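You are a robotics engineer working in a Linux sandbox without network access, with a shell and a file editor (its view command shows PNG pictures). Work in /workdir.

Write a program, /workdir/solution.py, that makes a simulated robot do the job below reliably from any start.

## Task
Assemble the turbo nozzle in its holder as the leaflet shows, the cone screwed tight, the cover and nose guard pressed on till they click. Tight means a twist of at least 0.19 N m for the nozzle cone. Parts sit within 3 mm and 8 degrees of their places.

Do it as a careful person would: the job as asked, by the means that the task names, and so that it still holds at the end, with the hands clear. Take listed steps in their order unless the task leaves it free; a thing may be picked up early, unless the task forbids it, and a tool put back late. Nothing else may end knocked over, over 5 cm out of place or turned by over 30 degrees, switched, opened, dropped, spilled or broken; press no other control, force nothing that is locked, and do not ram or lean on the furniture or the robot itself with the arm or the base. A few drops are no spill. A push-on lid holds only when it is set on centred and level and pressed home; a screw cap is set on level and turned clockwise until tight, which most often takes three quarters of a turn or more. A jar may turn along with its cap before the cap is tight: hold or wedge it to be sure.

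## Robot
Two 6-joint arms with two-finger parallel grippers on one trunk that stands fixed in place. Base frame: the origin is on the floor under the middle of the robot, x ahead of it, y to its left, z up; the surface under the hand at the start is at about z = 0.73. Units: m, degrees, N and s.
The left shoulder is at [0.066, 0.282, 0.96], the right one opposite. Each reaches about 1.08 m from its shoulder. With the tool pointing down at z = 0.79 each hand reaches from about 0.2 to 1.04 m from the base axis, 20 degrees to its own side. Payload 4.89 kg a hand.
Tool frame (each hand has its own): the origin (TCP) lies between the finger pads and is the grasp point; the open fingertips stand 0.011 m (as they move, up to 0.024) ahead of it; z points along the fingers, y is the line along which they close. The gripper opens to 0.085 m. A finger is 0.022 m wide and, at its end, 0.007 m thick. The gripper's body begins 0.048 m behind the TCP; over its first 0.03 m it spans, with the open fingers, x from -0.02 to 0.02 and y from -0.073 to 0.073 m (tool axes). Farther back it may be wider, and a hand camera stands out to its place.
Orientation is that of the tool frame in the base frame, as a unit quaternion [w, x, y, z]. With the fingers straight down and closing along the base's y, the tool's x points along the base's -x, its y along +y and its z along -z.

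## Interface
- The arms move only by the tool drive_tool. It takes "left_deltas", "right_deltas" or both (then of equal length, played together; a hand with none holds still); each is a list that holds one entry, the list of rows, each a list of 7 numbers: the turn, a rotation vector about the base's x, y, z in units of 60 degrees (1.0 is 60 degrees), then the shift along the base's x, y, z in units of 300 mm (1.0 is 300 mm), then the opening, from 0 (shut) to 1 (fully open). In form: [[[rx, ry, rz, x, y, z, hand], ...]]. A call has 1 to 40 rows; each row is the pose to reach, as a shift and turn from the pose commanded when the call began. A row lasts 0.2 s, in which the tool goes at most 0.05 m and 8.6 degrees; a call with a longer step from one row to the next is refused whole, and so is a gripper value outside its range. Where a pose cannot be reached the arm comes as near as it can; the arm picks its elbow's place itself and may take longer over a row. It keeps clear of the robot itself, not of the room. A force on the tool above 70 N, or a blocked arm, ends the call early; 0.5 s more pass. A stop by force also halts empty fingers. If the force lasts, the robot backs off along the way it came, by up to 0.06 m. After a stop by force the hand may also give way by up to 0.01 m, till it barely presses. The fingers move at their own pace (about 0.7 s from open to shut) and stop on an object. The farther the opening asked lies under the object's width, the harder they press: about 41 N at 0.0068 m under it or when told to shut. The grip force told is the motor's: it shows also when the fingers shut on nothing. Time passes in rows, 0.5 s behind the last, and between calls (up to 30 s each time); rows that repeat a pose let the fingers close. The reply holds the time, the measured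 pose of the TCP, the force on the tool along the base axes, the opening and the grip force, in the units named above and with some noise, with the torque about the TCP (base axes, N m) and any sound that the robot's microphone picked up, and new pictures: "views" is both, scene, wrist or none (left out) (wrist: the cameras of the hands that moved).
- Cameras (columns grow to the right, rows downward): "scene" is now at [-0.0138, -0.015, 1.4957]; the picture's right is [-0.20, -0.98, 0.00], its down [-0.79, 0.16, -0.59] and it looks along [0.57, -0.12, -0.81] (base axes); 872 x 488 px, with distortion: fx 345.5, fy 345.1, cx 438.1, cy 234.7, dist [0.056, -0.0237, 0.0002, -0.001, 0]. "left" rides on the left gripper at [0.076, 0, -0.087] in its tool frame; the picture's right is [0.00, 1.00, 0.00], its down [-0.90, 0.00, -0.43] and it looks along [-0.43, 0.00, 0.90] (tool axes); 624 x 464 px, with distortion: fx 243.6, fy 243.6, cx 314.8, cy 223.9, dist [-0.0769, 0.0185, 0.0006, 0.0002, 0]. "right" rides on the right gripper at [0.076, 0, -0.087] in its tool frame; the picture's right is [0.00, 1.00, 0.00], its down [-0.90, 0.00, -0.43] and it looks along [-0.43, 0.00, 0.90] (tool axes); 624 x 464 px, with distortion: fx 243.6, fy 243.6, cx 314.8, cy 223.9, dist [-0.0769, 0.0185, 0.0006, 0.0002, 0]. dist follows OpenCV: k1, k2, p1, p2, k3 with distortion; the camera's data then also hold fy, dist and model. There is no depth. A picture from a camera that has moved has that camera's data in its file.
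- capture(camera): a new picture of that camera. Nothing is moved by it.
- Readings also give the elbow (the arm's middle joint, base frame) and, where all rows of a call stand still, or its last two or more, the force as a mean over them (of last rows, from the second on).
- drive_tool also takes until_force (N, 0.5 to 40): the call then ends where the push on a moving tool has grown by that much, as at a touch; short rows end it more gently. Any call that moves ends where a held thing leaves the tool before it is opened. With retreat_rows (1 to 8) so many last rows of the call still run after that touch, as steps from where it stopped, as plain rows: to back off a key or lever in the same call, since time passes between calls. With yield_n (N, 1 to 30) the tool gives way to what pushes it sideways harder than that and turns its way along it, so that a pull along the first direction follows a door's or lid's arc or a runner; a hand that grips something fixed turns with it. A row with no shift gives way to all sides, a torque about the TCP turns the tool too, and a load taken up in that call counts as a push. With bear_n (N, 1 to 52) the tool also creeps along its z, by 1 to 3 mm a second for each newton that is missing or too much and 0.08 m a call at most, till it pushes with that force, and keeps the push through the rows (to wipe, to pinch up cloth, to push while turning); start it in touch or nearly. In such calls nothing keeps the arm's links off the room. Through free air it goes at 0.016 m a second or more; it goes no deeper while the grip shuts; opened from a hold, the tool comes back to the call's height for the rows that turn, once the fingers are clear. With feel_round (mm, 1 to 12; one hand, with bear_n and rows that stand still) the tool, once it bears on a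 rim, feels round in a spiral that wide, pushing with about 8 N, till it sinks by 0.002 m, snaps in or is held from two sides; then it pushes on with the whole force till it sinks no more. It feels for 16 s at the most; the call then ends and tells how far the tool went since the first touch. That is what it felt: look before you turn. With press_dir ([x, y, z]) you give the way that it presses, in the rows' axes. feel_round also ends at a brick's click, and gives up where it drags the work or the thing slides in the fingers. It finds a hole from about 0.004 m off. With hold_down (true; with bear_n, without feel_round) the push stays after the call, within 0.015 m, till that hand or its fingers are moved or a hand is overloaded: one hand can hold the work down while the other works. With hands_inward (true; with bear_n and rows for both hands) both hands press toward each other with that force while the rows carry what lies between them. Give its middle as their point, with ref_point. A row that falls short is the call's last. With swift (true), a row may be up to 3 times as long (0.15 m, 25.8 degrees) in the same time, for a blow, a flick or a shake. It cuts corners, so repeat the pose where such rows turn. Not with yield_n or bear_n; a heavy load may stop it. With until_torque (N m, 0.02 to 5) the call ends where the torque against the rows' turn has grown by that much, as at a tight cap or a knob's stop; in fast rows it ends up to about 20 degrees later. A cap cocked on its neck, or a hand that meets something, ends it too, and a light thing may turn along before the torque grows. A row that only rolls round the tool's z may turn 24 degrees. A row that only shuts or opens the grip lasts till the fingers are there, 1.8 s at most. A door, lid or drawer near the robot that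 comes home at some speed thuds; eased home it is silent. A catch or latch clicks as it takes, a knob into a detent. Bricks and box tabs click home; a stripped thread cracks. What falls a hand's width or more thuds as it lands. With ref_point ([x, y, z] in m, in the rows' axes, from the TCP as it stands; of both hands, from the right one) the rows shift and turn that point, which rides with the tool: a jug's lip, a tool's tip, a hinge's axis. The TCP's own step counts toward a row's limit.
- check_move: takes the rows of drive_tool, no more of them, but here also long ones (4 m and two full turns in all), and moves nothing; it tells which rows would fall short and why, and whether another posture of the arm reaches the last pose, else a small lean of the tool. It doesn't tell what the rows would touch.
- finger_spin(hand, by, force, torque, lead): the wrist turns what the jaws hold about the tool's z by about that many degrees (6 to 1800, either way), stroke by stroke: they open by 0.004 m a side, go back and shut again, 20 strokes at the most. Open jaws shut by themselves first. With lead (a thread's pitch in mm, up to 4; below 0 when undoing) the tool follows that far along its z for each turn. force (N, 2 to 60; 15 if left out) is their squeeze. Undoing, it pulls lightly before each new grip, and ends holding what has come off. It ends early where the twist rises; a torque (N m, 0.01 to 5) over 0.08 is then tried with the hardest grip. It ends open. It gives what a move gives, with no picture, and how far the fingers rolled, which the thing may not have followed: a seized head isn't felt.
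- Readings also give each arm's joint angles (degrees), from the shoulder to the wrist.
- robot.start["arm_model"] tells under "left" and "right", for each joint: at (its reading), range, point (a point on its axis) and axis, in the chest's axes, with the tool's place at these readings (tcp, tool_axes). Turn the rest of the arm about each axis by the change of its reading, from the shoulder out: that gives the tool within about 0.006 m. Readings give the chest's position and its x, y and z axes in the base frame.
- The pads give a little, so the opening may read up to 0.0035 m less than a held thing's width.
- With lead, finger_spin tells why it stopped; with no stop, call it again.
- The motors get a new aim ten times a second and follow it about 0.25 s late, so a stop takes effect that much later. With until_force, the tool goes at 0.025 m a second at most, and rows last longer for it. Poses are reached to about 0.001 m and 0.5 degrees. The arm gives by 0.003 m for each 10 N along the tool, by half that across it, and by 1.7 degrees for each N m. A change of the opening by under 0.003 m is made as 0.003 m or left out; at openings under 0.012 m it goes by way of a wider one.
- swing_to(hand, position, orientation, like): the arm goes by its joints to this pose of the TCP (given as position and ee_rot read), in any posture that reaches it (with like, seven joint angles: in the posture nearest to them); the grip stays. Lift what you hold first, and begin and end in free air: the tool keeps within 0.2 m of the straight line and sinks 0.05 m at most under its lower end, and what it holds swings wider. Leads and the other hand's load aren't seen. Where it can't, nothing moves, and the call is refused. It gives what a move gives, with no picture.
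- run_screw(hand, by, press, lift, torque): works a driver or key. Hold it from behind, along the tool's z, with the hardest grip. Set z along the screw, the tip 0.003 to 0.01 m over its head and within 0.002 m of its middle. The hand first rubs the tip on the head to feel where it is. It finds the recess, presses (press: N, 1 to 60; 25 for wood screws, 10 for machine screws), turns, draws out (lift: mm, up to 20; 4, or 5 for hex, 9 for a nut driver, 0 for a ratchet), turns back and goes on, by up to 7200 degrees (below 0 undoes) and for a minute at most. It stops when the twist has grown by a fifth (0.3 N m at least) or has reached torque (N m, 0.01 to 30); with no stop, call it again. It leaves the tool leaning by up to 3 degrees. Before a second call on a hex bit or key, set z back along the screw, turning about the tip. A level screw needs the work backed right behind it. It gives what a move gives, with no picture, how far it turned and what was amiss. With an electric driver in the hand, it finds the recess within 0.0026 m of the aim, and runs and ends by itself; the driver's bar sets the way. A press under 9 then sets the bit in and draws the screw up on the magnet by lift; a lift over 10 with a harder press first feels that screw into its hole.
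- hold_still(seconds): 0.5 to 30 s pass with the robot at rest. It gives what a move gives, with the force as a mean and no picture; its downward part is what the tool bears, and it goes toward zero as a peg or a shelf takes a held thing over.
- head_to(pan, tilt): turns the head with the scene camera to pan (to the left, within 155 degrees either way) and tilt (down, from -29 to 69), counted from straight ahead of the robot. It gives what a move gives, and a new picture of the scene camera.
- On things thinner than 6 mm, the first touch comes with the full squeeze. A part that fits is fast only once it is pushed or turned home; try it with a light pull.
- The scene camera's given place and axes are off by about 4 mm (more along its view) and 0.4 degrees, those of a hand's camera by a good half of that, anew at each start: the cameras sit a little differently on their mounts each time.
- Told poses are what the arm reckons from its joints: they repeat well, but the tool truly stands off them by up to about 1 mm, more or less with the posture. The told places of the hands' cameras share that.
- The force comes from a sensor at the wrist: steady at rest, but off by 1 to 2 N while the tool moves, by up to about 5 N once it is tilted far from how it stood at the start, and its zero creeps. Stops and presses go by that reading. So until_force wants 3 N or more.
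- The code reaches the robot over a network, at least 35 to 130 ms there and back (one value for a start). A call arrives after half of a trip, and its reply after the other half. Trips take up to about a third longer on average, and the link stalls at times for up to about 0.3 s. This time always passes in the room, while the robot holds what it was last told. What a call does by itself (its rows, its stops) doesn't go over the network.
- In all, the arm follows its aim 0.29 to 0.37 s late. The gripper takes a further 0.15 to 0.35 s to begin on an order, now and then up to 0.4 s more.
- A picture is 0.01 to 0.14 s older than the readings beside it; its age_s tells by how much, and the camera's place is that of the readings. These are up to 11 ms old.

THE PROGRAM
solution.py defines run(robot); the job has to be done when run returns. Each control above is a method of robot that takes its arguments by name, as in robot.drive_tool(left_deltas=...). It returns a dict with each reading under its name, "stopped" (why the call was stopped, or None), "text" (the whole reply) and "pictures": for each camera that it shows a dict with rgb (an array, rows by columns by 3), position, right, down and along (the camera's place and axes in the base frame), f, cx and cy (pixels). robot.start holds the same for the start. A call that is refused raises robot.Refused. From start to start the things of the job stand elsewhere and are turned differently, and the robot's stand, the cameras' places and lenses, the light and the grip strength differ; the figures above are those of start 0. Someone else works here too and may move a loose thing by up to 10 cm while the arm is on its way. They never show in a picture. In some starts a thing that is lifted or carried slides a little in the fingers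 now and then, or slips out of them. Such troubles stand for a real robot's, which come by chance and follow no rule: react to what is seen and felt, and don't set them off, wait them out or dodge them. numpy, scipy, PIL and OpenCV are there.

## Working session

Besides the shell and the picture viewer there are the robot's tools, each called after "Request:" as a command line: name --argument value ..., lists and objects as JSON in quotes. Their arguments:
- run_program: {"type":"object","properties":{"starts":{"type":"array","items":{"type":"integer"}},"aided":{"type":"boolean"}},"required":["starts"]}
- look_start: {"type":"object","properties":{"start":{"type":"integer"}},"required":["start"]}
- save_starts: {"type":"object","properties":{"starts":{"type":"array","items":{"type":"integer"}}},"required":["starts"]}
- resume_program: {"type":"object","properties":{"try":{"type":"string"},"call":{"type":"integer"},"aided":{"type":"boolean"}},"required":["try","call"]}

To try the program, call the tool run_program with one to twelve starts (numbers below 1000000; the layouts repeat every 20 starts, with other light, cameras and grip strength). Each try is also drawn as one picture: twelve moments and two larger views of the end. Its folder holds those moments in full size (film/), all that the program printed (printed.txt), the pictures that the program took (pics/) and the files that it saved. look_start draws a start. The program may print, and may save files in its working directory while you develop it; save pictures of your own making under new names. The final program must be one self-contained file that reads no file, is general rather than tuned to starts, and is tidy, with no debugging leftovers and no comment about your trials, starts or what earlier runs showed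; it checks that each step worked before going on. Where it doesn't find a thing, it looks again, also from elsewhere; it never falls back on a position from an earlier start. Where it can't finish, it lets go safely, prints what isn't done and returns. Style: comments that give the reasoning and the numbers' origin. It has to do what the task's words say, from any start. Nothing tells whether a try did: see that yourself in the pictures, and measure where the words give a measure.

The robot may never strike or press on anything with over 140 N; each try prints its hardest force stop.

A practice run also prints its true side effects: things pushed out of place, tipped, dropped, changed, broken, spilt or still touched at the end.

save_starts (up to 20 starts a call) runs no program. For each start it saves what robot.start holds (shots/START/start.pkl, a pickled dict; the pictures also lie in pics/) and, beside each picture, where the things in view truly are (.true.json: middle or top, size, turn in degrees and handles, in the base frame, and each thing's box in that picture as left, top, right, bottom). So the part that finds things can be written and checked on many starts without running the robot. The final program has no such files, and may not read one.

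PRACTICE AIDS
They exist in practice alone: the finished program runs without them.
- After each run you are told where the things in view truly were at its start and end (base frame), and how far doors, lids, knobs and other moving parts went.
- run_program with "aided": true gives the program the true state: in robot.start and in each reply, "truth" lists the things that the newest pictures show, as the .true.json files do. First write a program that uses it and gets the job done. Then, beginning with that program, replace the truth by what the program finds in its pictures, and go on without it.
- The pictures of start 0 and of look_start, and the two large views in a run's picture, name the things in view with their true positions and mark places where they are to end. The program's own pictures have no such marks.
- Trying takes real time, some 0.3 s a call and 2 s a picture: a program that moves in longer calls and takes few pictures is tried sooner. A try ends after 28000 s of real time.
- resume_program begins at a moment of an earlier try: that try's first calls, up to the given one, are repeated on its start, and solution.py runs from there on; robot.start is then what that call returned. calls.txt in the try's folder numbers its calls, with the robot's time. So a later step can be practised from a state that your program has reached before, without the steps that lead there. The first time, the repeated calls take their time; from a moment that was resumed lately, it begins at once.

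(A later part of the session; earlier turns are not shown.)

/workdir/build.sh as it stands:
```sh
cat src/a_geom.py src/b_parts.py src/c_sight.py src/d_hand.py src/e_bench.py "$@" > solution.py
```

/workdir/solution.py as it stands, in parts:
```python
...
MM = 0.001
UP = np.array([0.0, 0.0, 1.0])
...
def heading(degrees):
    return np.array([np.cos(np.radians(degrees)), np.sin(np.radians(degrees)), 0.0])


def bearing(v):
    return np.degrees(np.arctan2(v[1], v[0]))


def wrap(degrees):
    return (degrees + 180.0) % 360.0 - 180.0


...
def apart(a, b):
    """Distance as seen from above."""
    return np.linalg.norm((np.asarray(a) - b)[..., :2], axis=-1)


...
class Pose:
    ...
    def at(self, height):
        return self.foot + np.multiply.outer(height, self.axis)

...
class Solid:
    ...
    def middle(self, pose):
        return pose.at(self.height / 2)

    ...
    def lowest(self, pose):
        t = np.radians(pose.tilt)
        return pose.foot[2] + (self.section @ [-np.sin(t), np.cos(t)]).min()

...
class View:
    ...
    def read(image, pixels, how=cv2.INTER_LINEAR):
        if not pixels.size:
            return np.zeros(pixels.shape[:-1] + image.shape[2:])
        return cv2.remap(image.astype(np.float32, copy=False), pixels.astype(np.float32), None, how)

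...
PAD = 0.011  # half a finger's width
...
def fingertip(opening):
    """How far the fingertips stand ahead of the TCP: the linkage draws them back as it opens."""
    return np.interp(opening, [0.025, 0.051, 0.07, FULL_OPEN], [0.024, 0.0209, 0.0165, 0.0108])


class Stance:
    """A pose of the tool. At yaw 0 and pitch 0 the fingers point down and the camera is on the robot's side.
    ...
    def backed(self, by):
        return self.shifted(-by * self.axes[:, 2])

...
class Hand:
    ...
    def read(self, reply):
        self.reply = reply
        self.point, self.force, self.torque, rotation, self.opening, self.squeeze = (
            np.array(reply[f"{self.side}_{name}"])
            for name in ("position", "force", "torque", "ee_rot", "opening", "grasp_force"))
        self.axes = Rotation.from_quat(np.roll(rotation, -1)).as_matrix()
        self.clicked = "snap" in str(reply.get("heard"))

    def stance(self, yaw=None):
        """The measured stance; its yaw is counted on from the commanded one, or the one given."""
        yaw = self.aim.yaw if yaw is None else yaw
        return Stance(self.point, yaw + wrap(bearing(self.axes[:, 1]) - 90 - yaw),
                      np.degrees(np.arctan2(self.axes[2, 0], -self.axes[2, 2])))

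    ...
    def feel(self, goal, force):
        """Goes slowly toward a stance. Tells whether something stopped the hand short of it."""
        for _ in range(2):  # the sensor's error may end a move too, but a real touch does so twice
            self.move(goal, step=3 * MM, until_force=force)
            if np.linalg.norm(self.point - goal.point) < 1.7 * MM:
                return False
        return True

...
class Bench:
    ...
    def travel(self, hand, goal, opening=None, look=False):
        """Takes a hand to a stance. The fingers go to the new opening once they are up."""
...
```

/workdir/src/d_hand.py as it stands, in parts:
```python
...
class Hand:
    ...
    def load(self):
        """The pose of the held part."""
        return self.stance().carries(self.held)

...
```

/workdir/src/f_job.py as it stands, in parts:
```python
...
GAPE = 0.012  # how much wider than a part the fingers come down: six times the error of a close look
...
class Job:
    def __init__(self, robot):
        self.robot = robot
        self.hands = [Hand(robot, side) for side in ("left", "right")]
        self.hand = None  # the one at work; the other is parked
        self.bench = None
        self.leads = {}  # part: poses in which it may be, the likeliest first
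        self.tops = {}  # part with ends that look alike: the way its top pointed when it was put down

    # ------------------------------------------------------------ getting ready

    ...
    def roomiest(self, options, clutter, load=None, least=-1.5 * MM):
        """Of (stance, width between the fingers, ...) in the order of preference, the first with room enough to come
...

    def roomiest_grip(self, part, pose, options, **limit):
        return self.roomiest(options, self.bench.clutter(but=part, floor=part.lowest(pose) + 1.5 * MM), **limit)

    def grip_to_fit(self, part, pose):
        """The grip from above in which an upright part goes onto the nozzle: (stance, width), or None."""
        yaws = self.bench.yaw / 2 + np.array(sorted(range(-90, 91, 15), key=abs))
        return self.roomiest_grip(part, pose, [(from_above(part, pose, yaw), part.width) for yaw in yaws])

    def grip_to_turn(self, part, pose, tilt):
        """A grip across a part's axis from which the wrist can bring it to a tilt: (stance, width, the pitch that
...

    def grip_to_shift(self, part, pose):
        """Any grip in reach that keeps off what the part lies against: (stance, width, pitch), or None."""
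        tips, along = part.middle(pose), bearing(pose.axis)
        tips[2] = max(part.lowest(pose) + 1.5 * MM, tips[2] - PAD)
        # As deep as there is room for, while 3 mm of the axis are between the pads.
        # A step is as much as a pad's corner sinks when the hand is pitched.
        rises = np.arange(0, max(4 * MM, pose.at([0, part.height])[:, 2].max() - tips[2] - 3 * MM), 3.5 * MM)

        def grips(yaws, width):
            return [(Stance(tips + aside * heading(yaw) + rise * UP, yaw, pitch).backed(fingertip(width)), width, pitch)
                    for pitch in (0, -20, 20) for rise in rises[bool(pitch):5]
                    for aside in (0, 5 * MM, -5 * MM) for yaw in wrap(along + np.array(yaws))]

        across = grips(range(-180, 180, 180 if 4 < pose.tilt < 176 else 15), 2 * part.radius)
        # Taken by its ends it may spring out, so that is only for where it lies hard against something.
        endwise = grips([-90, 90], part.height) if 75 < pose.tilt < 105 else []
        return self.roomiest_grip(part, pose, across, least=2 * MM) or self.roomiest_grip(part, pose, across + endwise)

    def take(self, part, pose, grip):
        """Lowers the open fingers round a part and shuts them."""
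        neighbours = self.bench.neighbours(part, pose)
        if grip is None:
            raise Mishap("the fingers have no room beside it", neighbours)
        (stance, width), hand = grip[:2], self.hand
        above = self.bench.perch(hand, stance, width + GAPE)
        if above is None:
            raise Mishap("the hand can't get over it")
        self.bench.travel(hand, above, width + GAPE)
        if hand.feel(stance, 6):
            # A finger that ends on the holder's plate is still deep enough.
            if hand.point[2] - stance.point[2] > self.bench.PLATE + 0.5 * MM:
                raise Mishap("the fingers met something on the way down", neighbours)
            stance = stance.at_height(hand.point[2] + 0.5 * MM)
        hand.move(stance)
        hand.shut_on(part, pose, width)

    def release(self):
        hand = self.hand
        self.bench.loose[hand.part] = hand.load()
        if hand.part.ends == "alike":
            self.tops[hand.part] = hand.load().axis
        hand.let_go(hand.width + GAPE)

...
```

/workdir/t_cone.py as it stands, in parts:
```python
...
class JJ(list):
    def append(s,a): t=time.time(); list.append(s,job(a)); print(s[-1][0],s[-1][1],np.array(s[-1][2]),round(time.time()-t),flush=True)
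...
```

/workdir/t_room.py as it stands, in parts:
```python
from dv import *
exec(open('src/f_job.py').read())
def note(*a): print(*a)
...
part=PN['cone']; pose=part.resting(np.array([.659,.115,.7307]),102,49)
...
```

```bash
cd /workdir && cat src/a_geom.py src/e_bench.py
```

```text
import collections
import copy
import itertools

import cv2
import numpy as np
from scipy.optimize import least_squares
from scipy.spatial import cKDTree
from scipy.spatial.transform import Rotation

MM = 0.001
UP = np.array([0.0, 0.0, 1.0])
BENCH = 0.73  # the bench top as the task gives it; each hand measures it again


class Mishap(Exception):
    """A step did not work; the job looks at how things stand and tries again."""

    def __init__(self, what, in_the_way=()):
        super().__init__(what)
        self.in_the_way = in_the_way  # the other parts that may be to blame


# ---------------------------------------------------------------- geometry

def turn(axis, degrees):
    return Rotation.from_rotvec(np.asarray(axis, float) * np.radians(degrees)).as_matrix()


def unit(v):
    return v / np.linalg.norm(v, axis=-1, keepdims=True)


def heading(degrees):
    return np.array([np.cos(np.radians(degrees)), np.sin(np.radians(degrees)), 0.0])


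def bearing(v):
    return np.degrees(np.arctan2(v[1], v[0]))


def wrap(degrees):
    return (degrees + 180.0) % 360.0 - 180.0


def angle(a, b):
    return np.degrees(np.arccos(np.clip(unit(a) @ unit(b), -1.0, 1.0)))


def apart(a, b):
    """Distance as seen from above."""
    return np.linalg.norm((np.asarray(a) - b)[..., :2], axis=-1)


def ramp(x, low, high):
    return np.clip((x - low) / (high - low), 0.0, 1.0)


def circle(count):
    a = np.linspace(0, 2 * np.pi, count, endpoint=False)
    return np.c_[np.cos(a), np.sin(a), np.zeros(count)]


class Pose:
    """Where a turned part is: the middle of its foot, and its axis from foot to top."""

    def __init__(self, foot, axis=UP):
        self.foot, self.axis = np.array(foot, float), np.array(axis, float)
        self.tilt = angle(self.axis, UP)
        across = unit(np.cross([0.0, 1.0, 0.0] if abs(axis[1]) < 0.9 else [1.0, 0.0, 0.0], axis))
        self.axes = np.c_[across, np.cross(axis, across), axis]

    def at(self, height):
        return self.foot + np.multiply.outer(height, self.axis)

    def moved(self, shift, rotation=np.eye(3), pivot=np.zeros(3)):
        return Pose(pivot + rotation @ (self.foot - pivot) + shift, rotation @ self.axis)


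class Solid:
    """A turned shape. section: its (radius, height) corners in mm, anticlockwise;
    paint: (colour, from, to) bands in mm; rests: the tilts at which it can lie on the bench."""

    CELL = 0.1 * MM

    def __init__(self, section, paint, rests=(0,)):
        self.section, self.paint, self.rests = np.array(section, float) * MM, paint, rests
        self.radius, self.height = self.section.max(0)
        self.steps = np.roll(self.section, -1, 0) - self.section
        self.normals = unit(np.c_[self.steps[:, 1], -self.steps[:, 0]])
        self.filled = np.zeros((int(self.height / self.CELL) + 5, int(self.radius / self.CELL) + 5), np.uint8)
        cv2.fillPoly(self.filled, [np.round(self.section / self.CELL + [0, 1]).astype(np.int32)], 1)

    def middle(self, pose):
        return pose.at(self.height / 2)

    def reversed(self, pose):
        return Pose(pose.at(self.height), -pose.axis)

    def lowest(self, pose):
        t = np.radians(pose.tilt)
        return pose.foot[2] + (self.section @ [-np.sin(t), np.cos(t)]).min()

    def resting(self, spot, tilt=0, towards=0):
        """The pose in which it rests on a spot, its middle right above it."""
        axis = turn(heading(towards + 90), tilt) @ UP
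        pose = Pose(spot - axis * self.height / 2, axis)
        return pose.moved(UP * (spot[2] - self.lowest(pose)))

    def cloud(self, pose):
        """Points about 5 mm apart on its surface."""
        rings = [r * circle(int(2 * np.pi * r / (5 * MM)) + 1) + z * UP
                 for corner, step in zip(self.section, self.steps)
                 for r, z in np.linspace(corner, corner + step, int(np.linalg.norm(step) / (5 * MM)) + 1, False)]
        return pose.foot + np.vstack(rings) @ pose.axes.T

    def shows(self, points, outward, eye):
        """Which surface points (own axes) the solid does not screen from the eye."""
        reach = np.arange(0.6 * MM, np.hypot(2 * self.radius, self.height), 0.7 * MM)
        ray = (points + 0.2 * MM * outward)[:, None] + unit(eye - points)[:, None] * reach[:, None]
        col = np.minimum(np.hypot(ray[..., 0], ray[..., 1]) / self.CELL + 0.5, self.filled.shape[1] - 1)
        row = np.clip(ray[..., 2] / self.CELL + 1.5, 0, self.filled.shape[0] - 1)
        return ~self.filled[row.astype(int), col.astype(int)].any(1)

    def edges(self, pose, eye, spacing):
        """Points and tangents of the rims and flanks that show as edges from the eye."""
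        eye = (eye - pose.foot) @ pose.axes
        off, towards = np.hypot(eye[0], eye[1]), bearing(eye)
        points, tangents, outward = [], [], []
        for (r, z), step, before, after in zip(self.section, self.steps, np.roll(self.normals, 1, 0), self.normals):
            if r > 0 and before[0] * after[1] - before[1] * after[0] > 0:
                ring = circle(max(12, int(2 * np.pi * r / spacing)))
                facing = [n[0] * (ring @ eye - r) + n[1] * (eye[2] - z) > 0 for n in (before, after)]
                sharp = before @ after < 0.5  # a blunt corner shows only against what lies behind it
                ring = ring[(facing[0] | facing[1]) if sharp else (facing[0] ^ facing[1])]
                mid = unit(before + after)
                points.append(r * ring + z * UP)
                tangents.append(np.cross(UP, ring))
                outward.append(mid[0] * ring + mid[1] * UP)
            grazing = after[0] * r + after[1] * (z - eye[2])
            if r > 0 and after[0] > 0.1 and abs(grazing) < after[0] * off:
                count = max(1, int(np.linalg.norm(step) / spacing))
                along = (np.arange(count)[:, None] + 0.5) / count
                for side in (-1, 1):
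                    spoke = np.array([heading(towards + side * np.degrees(np.arccos(grazing / (after[0] * off)))), UP])
                    points.append(([r, z] + along * step) @ spoke)
                    tangents.append(np.tile(unit(step @ spoke), (count, 1)))
                    outward.append(np.tile(after @ spoke, (count, 1)))
        points, tangents, outward = map(np.vstack, (points, tangents, outward))
        seen = self.shows(points, outward, eye)
        return pose.foot + points[seen] @ pose.axes.T, tangents[seen] @ pose.axes.T

    def patches(self, pose, eye):
        """For each band of paint: its colour, points on it that the eye sees, and how large each looks."""
        eye = (eye - pose.foot) @ pose.axes
        ring, share = circle(12), np.array([0.15, 0.5, 0.85])[:, None, None]
        r, z = (self.section + share * self.steps).reshape(-1, 2).T[:, :, None, None]
        sideways, upward = np.tile(self.normals, (3, 1)).T[:, :, None, None]
        points, outward = r * ring + z * UP, sideways * ring + upward * UP
        area = np.tile(np.linalg.norm(self.steps, axis=1), 3)[:, None] * r[..., 0]
        size = area * (outward * unit(eye - points)).sum(-1)
        points, outward, size = points[size > 0], outward[size > 0], size[size > 0]
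        seen = self.shows(points, outward, eye)
        for colour, low, high in self.paint:
            band = seen & (points[:, 2] >= low * MM) & (points[:, 2] <= high * MM)
            if band.any():
                yield colour, pose.foot + points[band] @ pose.axes.T, size[band]


# ---------------------------------------------------------------- the workplace

class Bench:
    """What is known to stand where, and how to get a hand past it."""

    MARGIN = 12 * MM  # kept to everything on the way: the errors of a far look, and the arm cutting corners
    PLATE = 4 * MM  # the holder, measured in the pictures, is so thick a plate of 100 by 70 mm with a boss of 60 mm

    def __init__(self, view, nozzle):
        self.nozzle = nozzle  # where the nozzle's axis meets the bench
        self.yaw, self.leaflet = self.find_leaflet(view, nozzle)
        self.back, self.left = heading(self.yaw), heading(self.yaw + 90)
        self.loose = {}  # part: the pose in which it was last seen
        self.fitted = []

    @staticmethod
    def find_leaflet(view, nozzle):
        """The bearing and distance of the leaflet's foot: the nearest long, straight step from bench to paper."""
        depths, yaws = np.arange(0.04, 0.35, 3 * MM), np.arange(-70, 71)
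        across = np.arange(-0.17, 0.17, 5 * MM)
        rises = []
        for yaw in yaws:
            points = nozzle + heading(yaw) * depths[:, None, None] + heading(yaw + 90) * across[:, None]
            strip = cv2.blur(view.read(view.paper, view.project(points)), (1, 3))
            rises.append(np.median(np.roll(strip, -2, 0) - np.roll(strip, 2, 0), axis=1)[2:-2])
        rises = np.array(rises, np.float32)
        lines = np.argwhere((rises == cv2.dilate(rises, np.ones((31, 9)))) & (rises >= 0.6 * rises.max()))
        yaw, depth = lines[lines[:, 1].argmin()]
        return float(yaws[yaw]), depths[2 + depth] - 8 * MM  # the paper's white begins a little above its foot

    def spot(self, back, left):
        return self.nozzle + back * self.back + left * self.left

    def trust(self, spots):
        """How far a likeness to a loose part counts at spots: not at all on the nozzle or behind the leaflet,
        and less at the holder's two bolt heads, which look much like the seat."""
        free = (apart(spots, self.nozzle) > 0.024) & ((spots - self.nozzle) @ self.back < self.leaflet)
        bolt = np.minimum(*(apart(spots, self.spot(0, left)) for left in (-0.042, 0.042))) < 0.008
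        return free * np.where(bolt, 0.6, 1.0)

    def plausible(self, spots):
        """The same for a search, in which this job's parts are rather near the nozzle than far from it."""
        return self.trust(spots) * (1 - ramp(apart(spots, self.nozzle), 0.27, 0.45))

    def add(self, part):
        self.fitted.append(part)
        self.loose.pop(part, None)

    def neighbours(self, part, pose):
        """The other loose parts that lie so near a part that they may hinder the fingers."""
        near = cKDTree(part.cloud(pose))
        return [other for other, place in self.loose.items()
                if other is not part and near.query(other.cloud(place))[0].min() < 0.025]

    def stack(self):
        """Points on the nozzle as far as it is built."""
        return np.vstack([part.cloud(Pose(self.nozzle + part.home * UP)) for part in [BODY] + self.fitted])

    def clutter(self, but=None, floor=0.0):
        """The points of everything on the bench that stand higher than the floor, but for one part."""
        plate = [self.spot(back, left) + self.PLATE * UP
                 for back in np.linspace(-0.035, 0.035, 19) for left in np.linspace(-0.05, 0.05, 26)]
        points = [plate, self.stack()]
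        points += [self.nozzle + r * circle(40) + z * UP for r, z in ((0.03, 0.01), (0.03, 0.016), (0.024, 0.016))]
        points += [part.cloud(pose) for part, pose in self.loose.items() if part is not but]
        points = np.vstack(points)
        return cKDTree(points[points[:, 2] > floor])

    def room(self, hand, stance, opening, clutter, load=None, landing=False):
        """The least gap between the hand, with its load, and anything else; -1 where the stance is out of reach.
        When landing, fingers and load may touch the bench top, and the rest may come near it, as it is well known."""
        bubbles = hand.bubbles(stance, opening)
        if bubbles is None:
            return -1.0
        if load is not None:
            load = stance.point + load @ stance.axes.T
            load = load if landing else np.vstack([load, load - (SLIDE - self.MARGIN) * UP])
            bubbles = np.vstack([bubbles, np.c_[load, np.zeros(len(load))]])
        centres, radii = bubbles[:, :3], bubbles[:, 3]
        back, left, up = ((centres - self.nozzle) @ np.c_[self.back, self.left, UP]).T
        # The leaflet leans back by 27 degrees, and the wall stands at least 0.19 m behind its foot.
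        paper = np.minimum((self.leaflet - back) * 0.89 + up * 0.45, self.leaflet + 0.19 - back)
        # Farther to the side than this job's parts lie, the things of other jobs stand, up to 0.08 m tall.
        ground = np.where(radii < 0.014, up, up - 0.08 * ramp(abs(left), 0.25, 0.37))
        if landing:
            ground = np.where(radii < 0.014, np.inf, ground + 6 * MM)
        return (np.minimum(np.minimum(paper, ground), clutter.query(centres)[0]) - radii).min()

    def route(self, hand, goal, opening):
        """Stances that lead to the goal: up, across with the fingers down, and down, no higher than needs be."""
        clutter = self.clutter(but=hand.part)
        load = hand.part.cloud(hand.held) if hand.part else None
        best = 0.0, None
        for level in min(hand.aim.point[2], goal.point[2]) + np.arange(0, 0.3, 0.01):
            first, last = (each.at_height(max(level, each.point[2])) for each in (hand.aim, goal))
            way = [*map(hand.in_reach, (first, Stance(first.point, first.yaw), Stance(last.point, last.yaw), last))]
            room = self.MARGIN
            for a, b in zip(way, way[1:]):
                count = 2 + int(np.linalg.norm(b.point - a.point) / 0.015 + np.hypot(b.yaw - a.yaw, b.pitch - a.pitch) / 10)
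                for share in np.linspace(0, 1, count):
                    if room > best[0]:
                        room = min(room, self.room(hand, a.toward(b, share), opening, clutter, load))
            if room > best[0]:
                best = room, way + [goal]
            if room >= self.MARGIN:
                break
        if best[1] is None:
            raise Mishap(f"there is no clear way for the {hand.side} hand")
        return best[1]

    def travel(self, hand, goal, opening=None, look=False):
        """Takes a hand to a stance. The fingers go to the new opening once they are up."""
        width = hand.opening if opening is None else max(opening, hand.opening)
        # A part that slips out of a slow hand stays where it falls; out of a fast one, it rolls off the bench.
        step = 0.015 if hand.part else 0.045
        *way, goal = self.route(hand, goal, width)
        for i, stance in enumerate(way):
            if hand.aim.differs(stance) and stance.differs(goal):
                hand.move(stance, opening if i else None, step, settle=0)
        hand.move(goal, opening, step, look=look)

    def perch(self, hand, stance, opening):
        """The stance, raised as far as it takes to be clear of everything; None where it is out of reach."""
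        clutter = self.clutter()
        for rise in np.arange(0, 0.15, 0.01):
            if self.room(hand, stance.shifted(rise * UP), opening, clutter) >= self.MARGIN:
                return stance.shifted(rise * UP)
        return None
```

```bash
cd /workdir && cat src/c_sight.py; cat lg.py; ls runs/042_start98 runs/042_start98/* | head -60
```

```text
# ---------------------------------------------------------------- seeing

def blur(image, sigma):
    return cv2.GaussianBlur(image, (0, 0), sigma)


def camera_axes(picture):
    return Rotation.from_matrix(np.c_[picture["right"], picture["down"], picture["along"]]).as_matrix()


class View:
    """A picture with the place of its camera, and the maps of colour and of edges drawn from it."""

    def __init__(self, picture, eye, axes, free_rows=None):
        self.lens, self.eye, self.axes = picture, np.array(eye, float), axes
        rgb = picture["rgb"].astype(np.float32)
        self.free_rows = free_rows or len(rgb)
        self.floor = 0.0  # what lies lower than this is taken to be hidden
        # Brightness, red against green, and yellow against blue: an edge may show in any of them.
        opponents = np.array([[0.33, 0.5, 0.4], [0.34, -0.5, 0.4], [0.33, 0.0, -0.8]], np.float32)
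        self.shades = blur(rgb @ opponents, 0.6)

        # In logarithms, a shadow or a dim camera changes neither a hue nor a contrast.
        logs = np.log(blur(rgb, 0.7) + 10)
        slope = [cv2.Sobel(logs @ opponents, cv2.CV_32F, dx, 1 - dx, scale=1 / 8) for dx in (1, 0)]
        doubled = ((slope[0] + 1j * slope[1]) ** 2).sum(2)  # doubling the angle drops an edge's sign
        doubled /= abs(doubled) + 0.02 ** 2  # 2 % a pixel is about the limit of the bench's own mottling
        self.grain = blur(np.dstack([doubled.real, doubled.imag]), 0.8)

        # Most of any picture is the grey bench, so its median gives the colour cast.
        red, blue = (c - np.median(c) for c in (logs[..., 0] - logs[..., 1], logs[..., 2] - logs[..., 1]))
        grey = cv2.cvtColor(np.ascontiguousarray(picture["rgb"]), cv2.COLOR_RGB2GRAY)
        light = np.log((blur(grey.astype(np.float32), 0.7) + 10) / (cv2.medianBlur(grey, 91) + 10.0))
        plain = 1 - ramp(np.hypot(red, blue), 0.2, 0.35)
        # Each ramp ends at about the palest that the part was measured to look.
        self.colours = {
            "blue": ramp(blue - red, 0.25, 0.5),
            "green": ramp(-np.maximum(red, blue), 0.08, 0.22),
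            "red": ramp(red + blue, 0.4, 0.7),
            "yellow": ramp(-blue, 0.4, 0.8),
            "white": plain * ramp(light, 0.08, 0.3),
            "black": plain * ramp(-light, 0.4, 0.9),
            "steel": plain * ramp(blur(abs(doubled), 1.5), 0.25, 0.55),  # it has the bench's colour, but is busy
        }
        self.paper = logs[..., 2]  # in the blue channel, yellow tape is not bright

    def nudged(self, error):
        """The same picture, its camera shifted (m) and turned (rad) in its own axes."""
        view = copy.copy(self)
        view.eye = self.eye + self.axes @ error[:3]
        view.axes = self.axes @ Rotation.from_rotvec(error[3:]).as_matrix()
        return view

    def project(self, points):
        """The pixel columns and rows of points."""
        local = (points - self.eye) @ self.axes
        depth = np.maximum(local[..., 2], MM)
        x, y, lens = local[..., 0] / depth, local[..., 1] / depth, self.lens
        k1, k2, p1, p2, k3 = lens["dist"]
        r2 = np.minimum(x * x + y * y, 3.5)  # beyond the picture's corners the polynomial folds back
        gain = 1 + r2 * (k1 + r2 * (k2 + r2 * k3))
        return np.stack([lens["f"] * (x * gain + 2 * p1 * x * y + p2 * (r2 + 2 * x * x)) + lens["cx"],
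                         lens["fy"] * (y * gain + p1 * (r2 + 2 * y * y) + 2 * p2 * x * y) + lens["cy"]], -1)

    def covers(self, points):
        """Which points lie within the picture, clear of its border and of the fingers."""
        column, row = np.moveaxis(self.project(points), -1, 0)
        return (column > 8) & (column < self.grain.shape[1] - 8) & (row > 8) & (row < self.free_rows)

    def pixel(self, point):
        """The length that one pixel covers at a point."""
        return np.linalg.norm(point - self.eye) / self.lens["f"]

    @staticmethod
    def read(image, pixels, how=cv2.INTER_LINEAR):
        if not pixels.size:
            return np.zeros(pixels.shape[:-1] + image.shape[2:])
        return cv2.remap(image.astype(np.float32, copy=False), pixels.astype(np.float32), None, how)

    def outline(self, solid, pose):
        """The edges that a solid should show: points in space, their pixels, and the normals there."""
        points, tangents = solid.edges(pose, self.eye, 2 * self.pixel(pose.foot))
        points, tangents = points[points[:, 2] > self.floor], tangents[points[:, 2] > self.floor]
        pixels = self.project(points)
        along = unit(self.project(points + 0.1 * MM * tangents) - pixels)
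        return points, pixels, np.c_[-along[:, 1], along[:, 0]]

    def likeness(self, solid, pose, shifts=np.zeros((1, 3))):
        """From 0 to 1, for each small shift of a pose: how much the picture looks like the solid there."""
        middle = solid.middle(pose)
        slide = (self.project(middle + shifts) - self.project(middle))[:, None]
        _, pixels, normals = self.outline(solid, pose)
        if len(pixels) < 8:
            return np.zeros(len(shifts))
        doubled = np.c_[normals[:, 0] ** 2 - normals[:, 1] ** 2, 2 * normals.prod(1)].astype(np.float32)
        aligned = np.einsum("spk,pk->sp", self.read(self.grain, pixels + slide), doubled)
        # The outline must be there on all four sides; a line or a corner of something else is on one or two.
        sides = np.maximum(unit(pixels - pixels.mean(0) + 1e-6) @ circle(4)[:, :2].T, 0) ** 2
        edges = np.maximum(aligned @ (sides / (sides.sum(0) + 1e-6)), 0).prod(1) ** 0.25
        paint, area = 0.0, 1e-12
        for colour, points, size in solid.patches(pose, self.eye):
            size = size * (points[:, 2] > self.floor)
            paint = paint + self.read(self.colours[colour], self.project(points) + slide) @ size
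            area += size.sum()
        # And its colour must end at the outline.
        outward = circle(16)[:, :2]
        around = pixels[(pixels @ outward.T).argmax(0)] + 5 * outward
        spill = self.read(self.colours[solid.paint[0][0]], around + slide).mean(1)
        return edges * np.sqrt(paint / area) * (1 - 0.5 * spill)

    def blank(self, points):
        """Takes what is already known out of the colour maps, so that it passes for nothing else."""
        if self.covers(points).any():
            hull = cv2.convexHull(self.project(points).astype(np.int32))
            for image in self.colours.values():
                cv2.fillPoly(image, [hull], 0)
                cv2.polylines(image, [hull], True, 0, 5)

    def nearest_edges(self, solid, pose, reach):
        """Points of a solid's outline, the edge pixel within reach of each, its normal and its weight."""
        points, pixels, normals = self.outline(solid, pose)
        offsets = np.arange(-reach - 1, reach + 1.01, 0.25)
        strips = self.read(self.shades, pixels[:, None] + normals[:, None] * offsets[:, None], cv2.INTER_CUBIC)
        steep = np.linalg.norm(strips[:, 4:] - strips[:, :-4], axis=2)
        left, here, right, offsets = steep[:, :-2], steep[:, 1:-1], steep[:, 2:], offsets[3:-3]
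        merit = np.sqrt(here) * ((here >= left) & (here > right)) * np.exp(-0.5 * (offsets / reach) ** 2)
        best = np.arange(len(points)), merit.argmax(1)
        vertex = 0.5 * (left - right)[best] / np.minimum((left - 2 * here + right)[best], -1e-6)
        found = pixels + normals * (offsets[best[1]] + 0.25 * np.clip(vertex, -1, 1))[:, None]
        return points, found, normals, np.minimum(here[best] / 15, 1) * (merit[best] > 0)


def likeness_in(views, solid, pose):
    return np.mean([view.likeness(solid, pose) for view in views])


def best_first(scored):
    return sorted(scored, key=lambda each: -each[0])


def scan(solid, views, pose, spans, step):
    """The best likeness, over all views, among the shifts of a pose within the spans; and that pose."""
    shifts = np.stack(np.meshgrid(*(np.arange(-n, n + 1) * step for n in spans // step)), -1).reshape(-1, 3)
    scores = np.mean([view.likeness(solid, pose, shifts) for view in views], 0)
    return scores.max(), pose.moved(shifts[scores.argmax()])


def match(solid, views, spot, reach, rise=0.0):
    """The likeness and the pose of the best way in which a solid could rest near a spot.
    With a rise, it may be propped up by something: at any tilt, and up to so high over the spot."""
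    if rise:
        attitudes = [(tilt, towards) for tilt in range(0, 181, 20)
                     for towards in np.linspace(0, 360, 1 + int(17 * np.sin(np.radians(tilt))), endpoint=False)]
        rounds = (2.4, 0), (1.6, 7), (0.7, 3)
    else:
        step = 10 if solid.height > 0.03 else 18  # a longer thing needs finer steps for its ends to fit
        attitudes = [(tilt, towards) for tilt in solid.rests for towards in range(0, 360, step if tilt % 180 else 360)]
        rounds = (1.6, 0), (0.7, 0)
    poses = [solid.resting(spot + UP * rise / 2, *attitude) for attitude in attitudes]
    spans, pixel = np.array([reach, reach, rise / 2]), min(view.pixel(spot) for view in views)
    # Each round, of so many pixels and degrees a step, draws the six best anew in the perspective of where they are.
    for pixels, wobble in rounds:
        if wobble:
            poses += [pose.moved(0, turn(pose.axes @ axis, wobble), solid.middle(pose))
                      for pose in poses for axis in circle(6)]
        best = best_first(scan(solid, views, pose, spans, pixels * pixel) for pose in poses)[:6]
        poses, spans = [pose for _, pose in best], np.minimum(spans, 2 * pixels * pixel)
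    return best[0]


def search(solid, views, level, plausible):
    """What the views show that may be this solid, resting at the given level: (merit, pose), the best first.
    plausible weighs places from 0 to 1."""
    cell = 3 * MM
    grid = np.stack(np.meshgrid(np.arange(0.15, 1.1, cell), np.arange(-0.65, 0.65, cell), [level]), -1)[:, :, 0]
    raised = grid + UP * min(1.4 * solid.radius, solid.height)
    covered = np.array([view.covers(raised) for view in views])
    colour = np.array([view.read(view.colours[solid.paint[0][0]], view.project(raised)) for view in views])
    colour = (plausible(grid) * (colour * covered).sum(0) / (covered.sum(0) + 0.3)).astype(np.float32)
    size = 0.6 * solid.radius / cell
    blobs = blur(colour, size) - 0.7 * blur(colour, 2.5 * size)
    peaks = np.argwhere((blobs == cv2.dilate(blobs, np.ones((9, 9)))) & (blobs > max(0.02, 0.15 * blobs.max())))
    found = []
    for row, column in sorted(peaks, key=lambda peak: -blobs[tuple(peak)])[:20]:
        seeing = [view for view, covers in zip(views, covered) if covers[row, column]]
        if seeing:
            score, pose = match(solid, seeing[:3], grid[row, column], max(solid.height / 2, solid.radius) + 3 * MM)
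            found.append((score * plausible(solid.middle(pose)), pose))
    return best_first(found)


def refine(solid, pose, views, play, axes=np.eye(3), mount=False):
    """Fits a pose to the edges in the views. play: how far it may well shift (mm) and turn (degrees) along and
    about the given axes. With mount, the camera's error on the hand is fitted too. Gives pose and that error."""
    # The task gives the error of a hand camera as about 2 mm and 0.25 degrees.
    scale = np.r_[play, np.array([2, 2, 2, 0.3, 0.3, 0.3]) * mount] * np.tile(np.repeat([MM, np.pi / 180], 3), 2)
    free, pivot = np.flatnonzero(scale), solid.middle(pose)

    def unpack(x):
        full = np.zeros(12)
        full[free] = x * scale[free]
        return axes @ full[:3], Rotation.from_rotvec(axes @ full[3:6]).as_matrix(), full[6:]

    def misfit(x):
        shift, rotation, nudge = unpack(x)
        gaps = [x]
        for view, (points, found, normals, weight) in zip(views, edges):
            drawn = view.nudged(nudge).project((points - pivot) @ rotation.T + pivot + shift)
            gap = ((drawn - found) * normals).sum(1)
            # Stray edges count less; and as neighbours err alike, a whole outline is worth some 40 points.
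            gaps.append(gap / (1 + (4 * gap / reach) ** 2) ** 0.25 * weight * np.sqrt(40 / max(len(gap), 1)) / 0.5)
        return np.concatenate(gaps)

    x = np.zeros(len(free))
    # A camera that is yet to be calibrated is some pixels off, in another direction in each view.
    heads = np.array([match(solid, [view], pose.foot, 0.015)[1].foot - pose.foot if mount else np.zeros(3)
                      for view in views])
    for reach in (5, 4, 3, 2, 1.5):  # pixels: a wide search draws the outline in, a narrow one keeps off its neighbours
        shift, rotation, nudge = unpack(x)
        edges = []
        for view, start in zip(views, shift + heads):
            points, *rest = view.nudged(nudge).nearest_edges(solid, pose.moved(start, rotation, pivot), reach)
            edges.append(((points - pivot - start) @ rotation + pivot, *rest))
        x, heads = least_squares(misfit, x).x, 0 * heads
    shift, rotation, nudge = unpack(x)
    return pose.moved(shift, rotation, pivot), nudge


def locate(part, views, spot, reach, rise=0.0, expected=UP):
    """Like match, but exact, and with a second thought about which end is which.
    Where the ends look alike, the axis is taken to point the expected way."""
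    rough = match(part, views, spot, reach, rise)[1]
    lying = 0 < round(rough.tilt) < 180
    play = [2, 2, 2, 4, 4, 4] if rise else [3, 3, 1, 0, 0, 6 * lying]
    # The flutes of the lying cone pass for its flanks, which are faint; so fits also begin beside the rough place.
    asides = np.linspace(-0.4, 0.4, 5) * part.radius if lying and not rise else [0]
    found = []
    for end, aside in itertools.product((rough, part.reversed(rough)), asides):
        if rise or round(end.tilt) in part.rests:
            pose = refine(part, end.moved(aside * heading(bearing(rough.axis) + 90)), views, play)[0]
            found.append((likeness_in(views, part, pose), pose))
    # Upright, the insert fits its upturned outline almost as well; upturned, that fits better by 0.1.
    likeness, pose = max(found, key=lambda each: each[0] - 0.05 * each[1].tilt / 180)
    return likeness, part.reversed(pose) if part.ends and pose.axis @ expected < 0 else pose
import pickle,sys,numpy as np,glob
np.set_printoptions(precision=1,suppress=True,linewidth=220)
log=pickle.load(open(glob.glob(f'runs/{sys.argv[1]}*/log.pkl')[0],'rb'))
for i in range(int(sys.argv[2]),int(sys.argv[3])+1):
    n,k,d=log[i]
    h='left' if 'left_deltas' in k else 'right'
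    rows=k.get(h+'_deltas',[[]])[0]
    if 'refused' in d: print(i,n,d); continue
    print(i,n,h,len(rows),np.array(rows[-1])*[60,60,60,300,300,300,85] if rows else '',{a:b for a,b in k.items() if 'deltas' not in a and a!='views'},'t',d['time_s'],np.array(d[h+'_position'])*1e3,'op',d[h+'_opening'],d[h+'_grasp_force'],'F',d[h+'_force'],'Tz',d[h+'_torque'][2],d['stopped'] or '',[l for l in d['text'].split('\n') if 'heard' in l] or '')
runs/042_start98/calls.txt
runs/042_start98/film.png
runs/042_start98/log.pkl
runs/042_start98/notes.txt
runs/042_start98/printed.txt
runs/042_start98/solution.py

runs/042_start98:
calls.txt
film
film.png
log.pkl
notes.txt
pics
printed.txt
solution.py

runs/042_start98/film:
00_0s.png
01_25s.png
02_51s.png
03_91s.png
04_122s.png
05_172s.png
06_245s.png
07_307s.png
08_383s.png
09_545s.png
10_679s.png
11_837s.png

runs/042_start98/pics:
000_left.json
000_left.png
000_right.json
000_right.png
000_scene.json
000_scene.png
006_scene.json
006_scene.png
007_left.json
007_left.png
009_left.json
009_left.png
010_left.json
010_left.png
013_left.json
013_left.png
016_left.json
016_left.png
017_left.json
017_left.png
020_left.json
020_left.png
023_left.json
023_left.png
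026_left.json
026_left.png
030_right.json
030_right.png
```

```bash
cd /workdir && python3 lg.py 042_start98 117 127; python3 - <<'E'
import pickle,glob,numpy as np
log=pickle.load(open('runs/042_start98/log.pkl','rb'))
for i in (123,124,125): print(log[i][2]['text'][:1200]); print('--')
E
ls runs | tail -30
```

```text
117 drive_tool right 4 [  0.    0.    0.   -0.1  -0.2 -39.9  61.8] {} t 391.5 [611.9 -97.8 817.4] op 0.0619 0.0 F [-0.1, -0.4, 0.1] Tz 0.0  
118 drive_tool right 1 [ 0.   0.   0.   0.   0.  10.  61.8] {} t 394.8 [611.8 -97.8 827. ] op 0.0619 0.2 F [-0.1, -0.5, 0.3] Tz 0.0  
119 drive_tool right 21 [  0.    0.  100.8 -11.8  -0.6   0.   53.8] {} t 399.8 [601.2 -98.1 826.8] op 0.0541 0.1 F [0.4, -1.0, 0.4] Tz 0.0  
120 drive_tool right 5 [19.7  3.4 -0.  -0.2  0.1  0.2 53.8] {} t 401.6 [600.6 -98.3 827.4] op 0.0541 0.2 F [0.7, 0.7, 0.2] Tz 0.04  
121 drive_tool right 3 [ 0.   0.   0.   0.   0.1 -3.6 53.8] {} t 403.0 [600.7 -98.1 823.2] op 0.0541 0.2 F [0.9, 1.0, 0.6] Tz 0.07  
122 drive_tool right 17 [  0.    0.    0.    0.    0.  -50.   53.8] {'until_force': 6} t 407.1 [599.9 -98.2 773.8] op 0.0541 0.1 F [0.9, 0.8, 0.7] Tz 0.05  
123 drive_tool right 3 [ 0.   0.   0.   0.   0.   0.  53.8] {} t 408.5 [599.9 -98.2 773.8] op 0.0541 0.2 F [1.0, 0.6, 0.8] Tz 0.05  
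124 drive_tool right 1 [ 0.   0.   0.   0.   0.   0.  32.8] {} t 410.1 [600.3 -98.4 775. ] op 0.038 16.9 F [0.6, 0.7, 3.2] Tz 0.05  
125 drive_tool right 6 [ 0.   0.   0.   0.   0.  50.  32.8] {} t 411.8 [599.9 -97.8 801.6] op 0.0289 0.0 F [0.7, 0.7, -0.1] Tz 0.03 stopped in row 4 (right hand): the held thing left the tool; the commanded pose is now the measured one 
126 hold_still right 0  {'seconds': 2} t 414.5 [599.8 -97.8 801.8] op 0.0328 0.1 F [1.1, 0.8, 0.3] Tz 0.07  
127 drive_tool right 1 [ 0.   0.   0.   0.   0.   0.  53.8] {} t 416.1 [599.8 -97.8 801.8] op 0.0541 0.1 F [0.9, 1.0, 0.2] Tz 0.06  
time_s: 408.5
left_position: [0.3802, 0.55, 1.0495]
left_ee_rot: [-0.002, 0.0, 1.0, -0.001]
left_force: [0.4, 0.0, -0.4]
left_mean force: [0.43, 0.1, -0.53]
left_torque: [0.01, 0.06, 0.01]
left_opening: 0.0603
left_grasp_force: 0.0
left_joint angles: [-44.9, -23.3, 0.0, 121.8, 98.3, 90.1, -44.8]
left_elbow: [-0.0539, 0.297, 1.3499]
right_position: [0.5999, -0.0982, 0.7738]
right_ee_rot: [-0.113, 0.755, -0.632, -0.133]
right_force: [1.0, 0.6, 0.8]
right_mean force: [0.97, 0.55, 0.8]
right_torque: [-0.13, 0.12, 0.05]
right_opening: 0.0541
right_grasp_force: 0.2
right_joint angles: [10.6, 35.1, 0.0, 106.4, 141.9, 69.9, -89.5]
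right_elbow: [0.299, -0.3679, 1.3081]
right joints allow a turn about the tool's z of: [260.0, -80.0]
chest position: [0.0001, -0.0001, 0.9598]
chest axes: [[1.0, 0.0, 0.0], [0.0, 1.0, 0.0], [0.0, 0.0, 1.0]]
head pan, tilt: [0.0, 48.1]
--
time_s: 410.1
left_position: [0.3801, 0.55, 1.0495]
left_ee_rot: [-0.002, 0.0, 1.0, -0.001]
left_force: [0.6, 0.1, -0.3]
left_mean force: [0.41, 0.11, -0.53]
left_torque: [0.0, 0.08, 0.01]
left_opening: 0.0603
left_grasp_force: 0.1
left_joint angles: [-44.9, -23.3, 0.0, 121.8, 98.3, 90.1, -44.8]
left_elbow: [-0.0539, 0.297, 1.3499]
right_position: [0.6003, -0.0984, 0.775]
right_ee_rot: [-0.116, 0.755, -0.632, -0.133]
right_force: [0.6, 0.7, 3.2]
right_mean force: [1.02, 0.54, 2.14]
right_torque: [-0.06, 0.12, 0.05]
right_opening: 0.038
right_grasp_force: 16.9
right_joint angles: [10.5, 35.0, 0.0, 106.5, 142.0, 69.7, -89.6]
right_elbow: [0.299, -0.3692, 1.3079]
right joints allow a turn about the tool's z of: [260.0, -80.0]
chest position: [0.0, -0.0001, 0.9598]
chest axes: [[1.0, 0.0, 0.0001], [0.0, 1.0, 0.0], [-0.0001, 0.0, 1.0]]
head pan, tilt: [0.0, 48.1]
--
time_s: 411.8
left_position: [0.3803, 0.55, 1.0494]
left_ee_rot: [-0.002, 0.0, 1.0, -0.001]
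left_force: [0.6, 0.3, -0.7]
left_torque: [-0.03, 0.09, 0.02]
left_opening: 0.0603
left_grasp_force: 0.1
left_joint angles: [-44.9, -23.3, 0.0, 121.8, 98.3, 90.1, -44.8]
left_elbow: [-0.0539, 0.297, 1.3499]
right_position: [0.5999, -0.0978, 0.8016]
right_ee_rot: [-0.114, 0.755, -0.632, -0.133]
right_force: [0.7, 0.7, -0.1]
right_torque: [-0.1, 0.09, 0.03]
right_opening: 0.0289
right_grasp_force: 0.0
right_joint angles: [10.6, 32.2, 0.0, 106.0, 138.6, 69.8, -89.5]
right_elbow: [0.281, -0.372, 1.32]
right joints allow a turn about the tool's z of: [260.0, -80.0]
chest position: [0.0001, -0.0001, 0.9598]
chest axes: [[1.0, 0.0, 0.0], [0.0, 1.0, 0.0], [0.0, 0.0, 1.0]]
head pan, tilt: [0.0, 48.1]
stopped in row 4 (right hand): the held thing left the tool; the commanded pose is now the measured one
--
039_start76
039_start77
040_start73
040_start76
040_start78
040_start79
040_start80
040_start81
041_start78
041_start82
041_start83
041_start84
041_start85
041_start86
041_start87
041_start88
041_start89
041_start90
041_start91
041_start92
042_start100
042_start101
042_start105
042_start93
042_start94
042_start95
042_start96
042_start97
042_start98
042_start99
```

View /workdir/runs/042_start98/film.png

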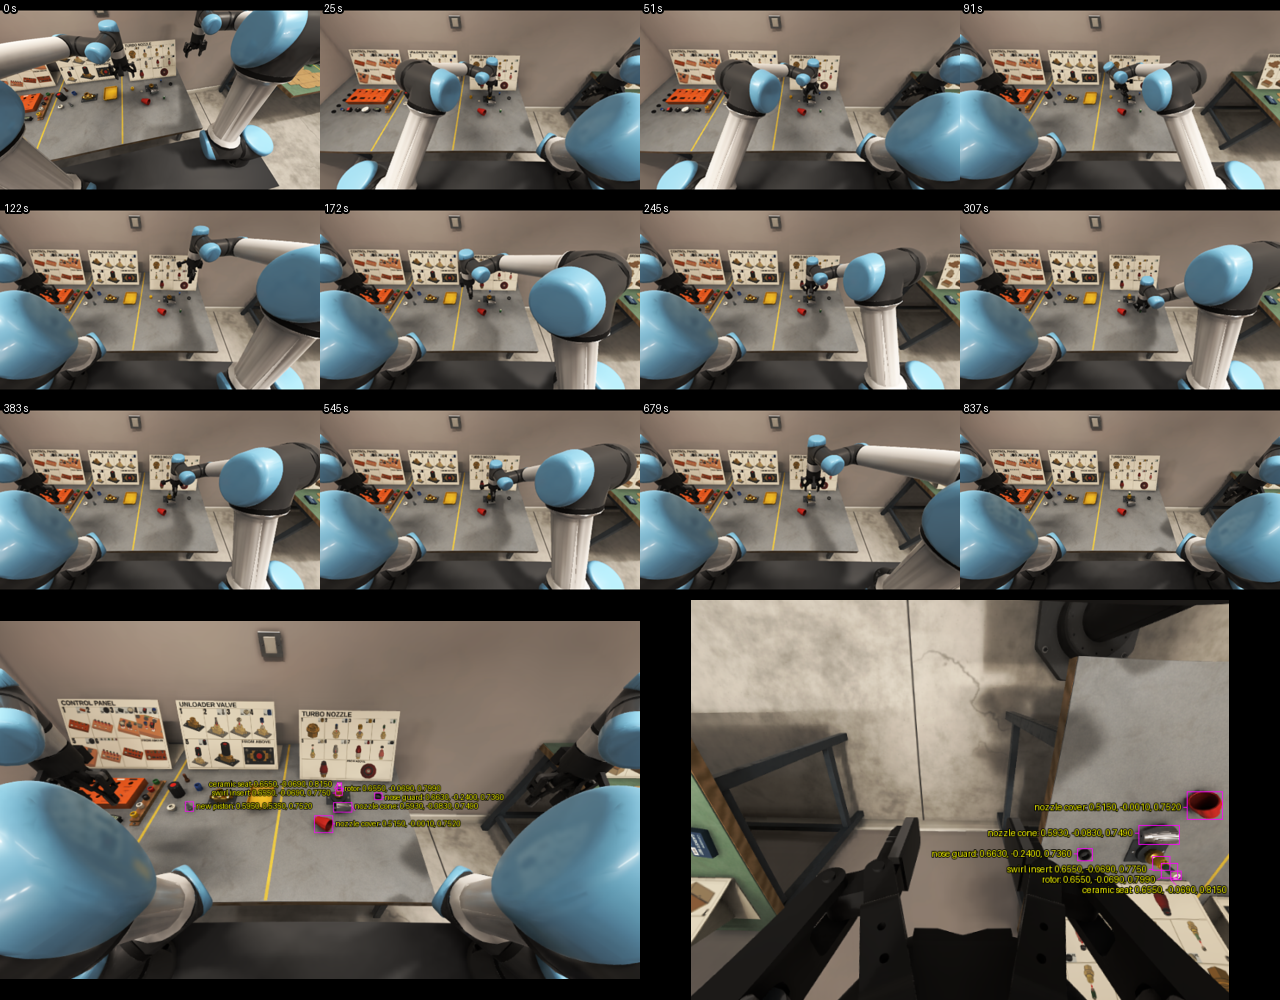

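```bash
cd /workdir && cp -r src src_ctx5 && python3 - <<'E'
import re
p='src/f_job.py'; s=open(p).read()
old=s[s.index("    def grip_to_shift"):s.index("    def take(self")]
new='''    def grip_to_shift(self, part, pose):
        """Any grip in reach that keeps off what the part lies against: (stance, width, pitch), or None."""
        def grips(between, yaws, width):
            # As deep as there is room for; with its axis less than 4 mm between the pads, it would be squeezed out.
            # A step is as much as a pad's corner sinks when the hand is pitched.
            tips = np.r_[between[:2], max(part.lowest(pose) + 1.5 * MM, between[2] - PAD)]
            top = between[2] + (pose.at([0, part.height])[:, 2].max() - between[2]) * (abs(pose.axis[2]) > 0.7)
            rises = np.arange(0, max(4 * MM, top - tips[2] - 4 * MM), 3.5 * MM)
            return [(Stance(tips + aside * heading(yaw) + rise * UP, yaw, pitch).backed(fingertip(width)), width, pitch)
                    for pitch in (0, -20, 20) for rise in rises[bool(pitch):5]
                    for aside in (0, 5 * MM, -5 * MM) for yaw in wrap(bearing(pose.axis) + np.array(yaws))]

        across = grips(pose.at(part.waist), range(-180, 180, 180 if 4 < pose.tilt < 176 else 15), 2 * part.radius)
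        # Taken by its ends it may spring out, so that is only for where it lies hard against something.
        endwise = grips(part.middle(pose), [-90, 90], part.height) if 75 < pose.tilt < 105 else []
        return self.roomiest_grip(part, pose, across, least=2 * MM) or self.roomiest_grip(part, pose, across + endwise)

'''
s=s.replace(old,new)
s=s.replace('''    def roomiest_grip(self, part, pose, options, **limit):
        return self.roomiest(options, self.bench.clutter(but=part, floor=part.lowest(pose) + 1.5 * MM), **limit)
''','''    def roomiest_grip(self, part, pose, options, **limit):
        """The same for grips on a part, but for those that close where and as two failed ones did."""
        def failures(stance):
            return sum(apart(stance.point, old.point) < 0.025 and abs(stance.axes[:, 1] @ old.axes[:, 1]) > 0.95
                       for old in self.tried)

        clutter = self.bench.clutter(but=part, floor=part.lowest(pose) + 1.5 * MM)
        return self.roomiest([each for each in options if failures(each[0]) < 2], clutter, **limit)
''')
s=s.replace('''        self.tops = {}  # part with ends that look alike: the way its top pointed when it was put down
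''','''        self.tops = {}  # part with ends that look alike: the way its top pointed when it was put down
        self.tried = []  # the stances in which the fingers went for a part since one was last put down
''')
s=s.replace('''        self.bench.travel(hand, above, width + GAPE)
        if hand.feel(stance, 6):''','''        self.bench.travel(hand, above, width + GAPE)
        self.tried.append(stance)
        if hand.feel(stance, 6):''')
s=s.replace('''        hand = self.hand
        self.bench.loose[hand.part] = hand.load()
''','''        hand, self.tried = self.hand, []
        self.bench.loose[hand.part] = hand.load()
''')
open(p,'w').write(s)
E
sh build.sh src/f_job.py devlog2.py && python3 -c "import ast;ast.parse(open('solution.py').read())"; cat t_room.py | head -40; cat layouts.json | head -c 600
```

```text
from dv import *
exec(open('src/f_job.py').read())
def note(*a): print(*a)
log=pickle.load(open('runs/022_start21/log.pkl','rb'))
class R: start=log[0][2]
job=Job(R); hand=job.hand=job.hands[1]
print([k for k in log[107][1]])
p=log[5][2]['pictures']['scene']
job.bench=b=Bench(View(p,p['position'],camera_axes(p)),np.array([.655,-.019,.7307])); hand.nozzle=b.nozzle
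print(b.yaw,b.leaflet)
b.fitted=PARTS[:4]
part=PN['cone']; pose=part.resting(np.array([.659,.115,.7307]),102,49)
for st in job.grips(part,pose,(-40,57)):
    print(st.yaw,st.pitch,job.placing(part,st.holds(pose),np.zeros(3),0,0).pitch, b.room(hand,st,.058,b.clutter(part,.732),None,True))
st=[s for s in job.grips(part,pose,(-40,)) if abs(s.yaw+131)<2][0]
held=st.holds(pose); print(held.foot,held.axis); hand.part=part; hand.held=held
for yaw in range(-150,151,30):
    s=job.placing(part,held,job.free_spots(part)[0],yaw,0)
    bb=hand.bubbles(s,.058)
    print(yaw,s.pitch,s.point,b.room(hand,s,.058,b.clutter(part),part.cloud(held),True), None if bb is None else ((bb[:,2]-bb[:,3]-.73)*1e3).round())
[{"gauze filter": {"centre": [0.414, -0.038, 0.742], "yaw": -161.0, "tilt": 0}, "swirl insert": {"centre": [0.383, -0.12, 0.741], "yaw": 163.0, "tilt": 0}, "rotor": {"centre": [0.672, 0.041, 0.748], "yaw": -49.0, "tilt": 0}, "ceramic seat": {"centre": [0.731, -0.209, 0.734], "yaw": 115.0, "tilt": 0}, "nozzle cone": {"centre": [0.526, -0.151, 0.749], "yaw": -177.0, "tilt": 102}, "nozzle cover": {"centre": [0.634, -0.228, 0.752], "yaw": 144.0, "tilt": 102}, "nose guard": {"centre": [0.403, 0.029, 0.736], "yaw": -118.0, "tilt": 0}, "nozzle inlet body": {"centre": [0.605, -0.07, 0.751], "yaw": -90
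```

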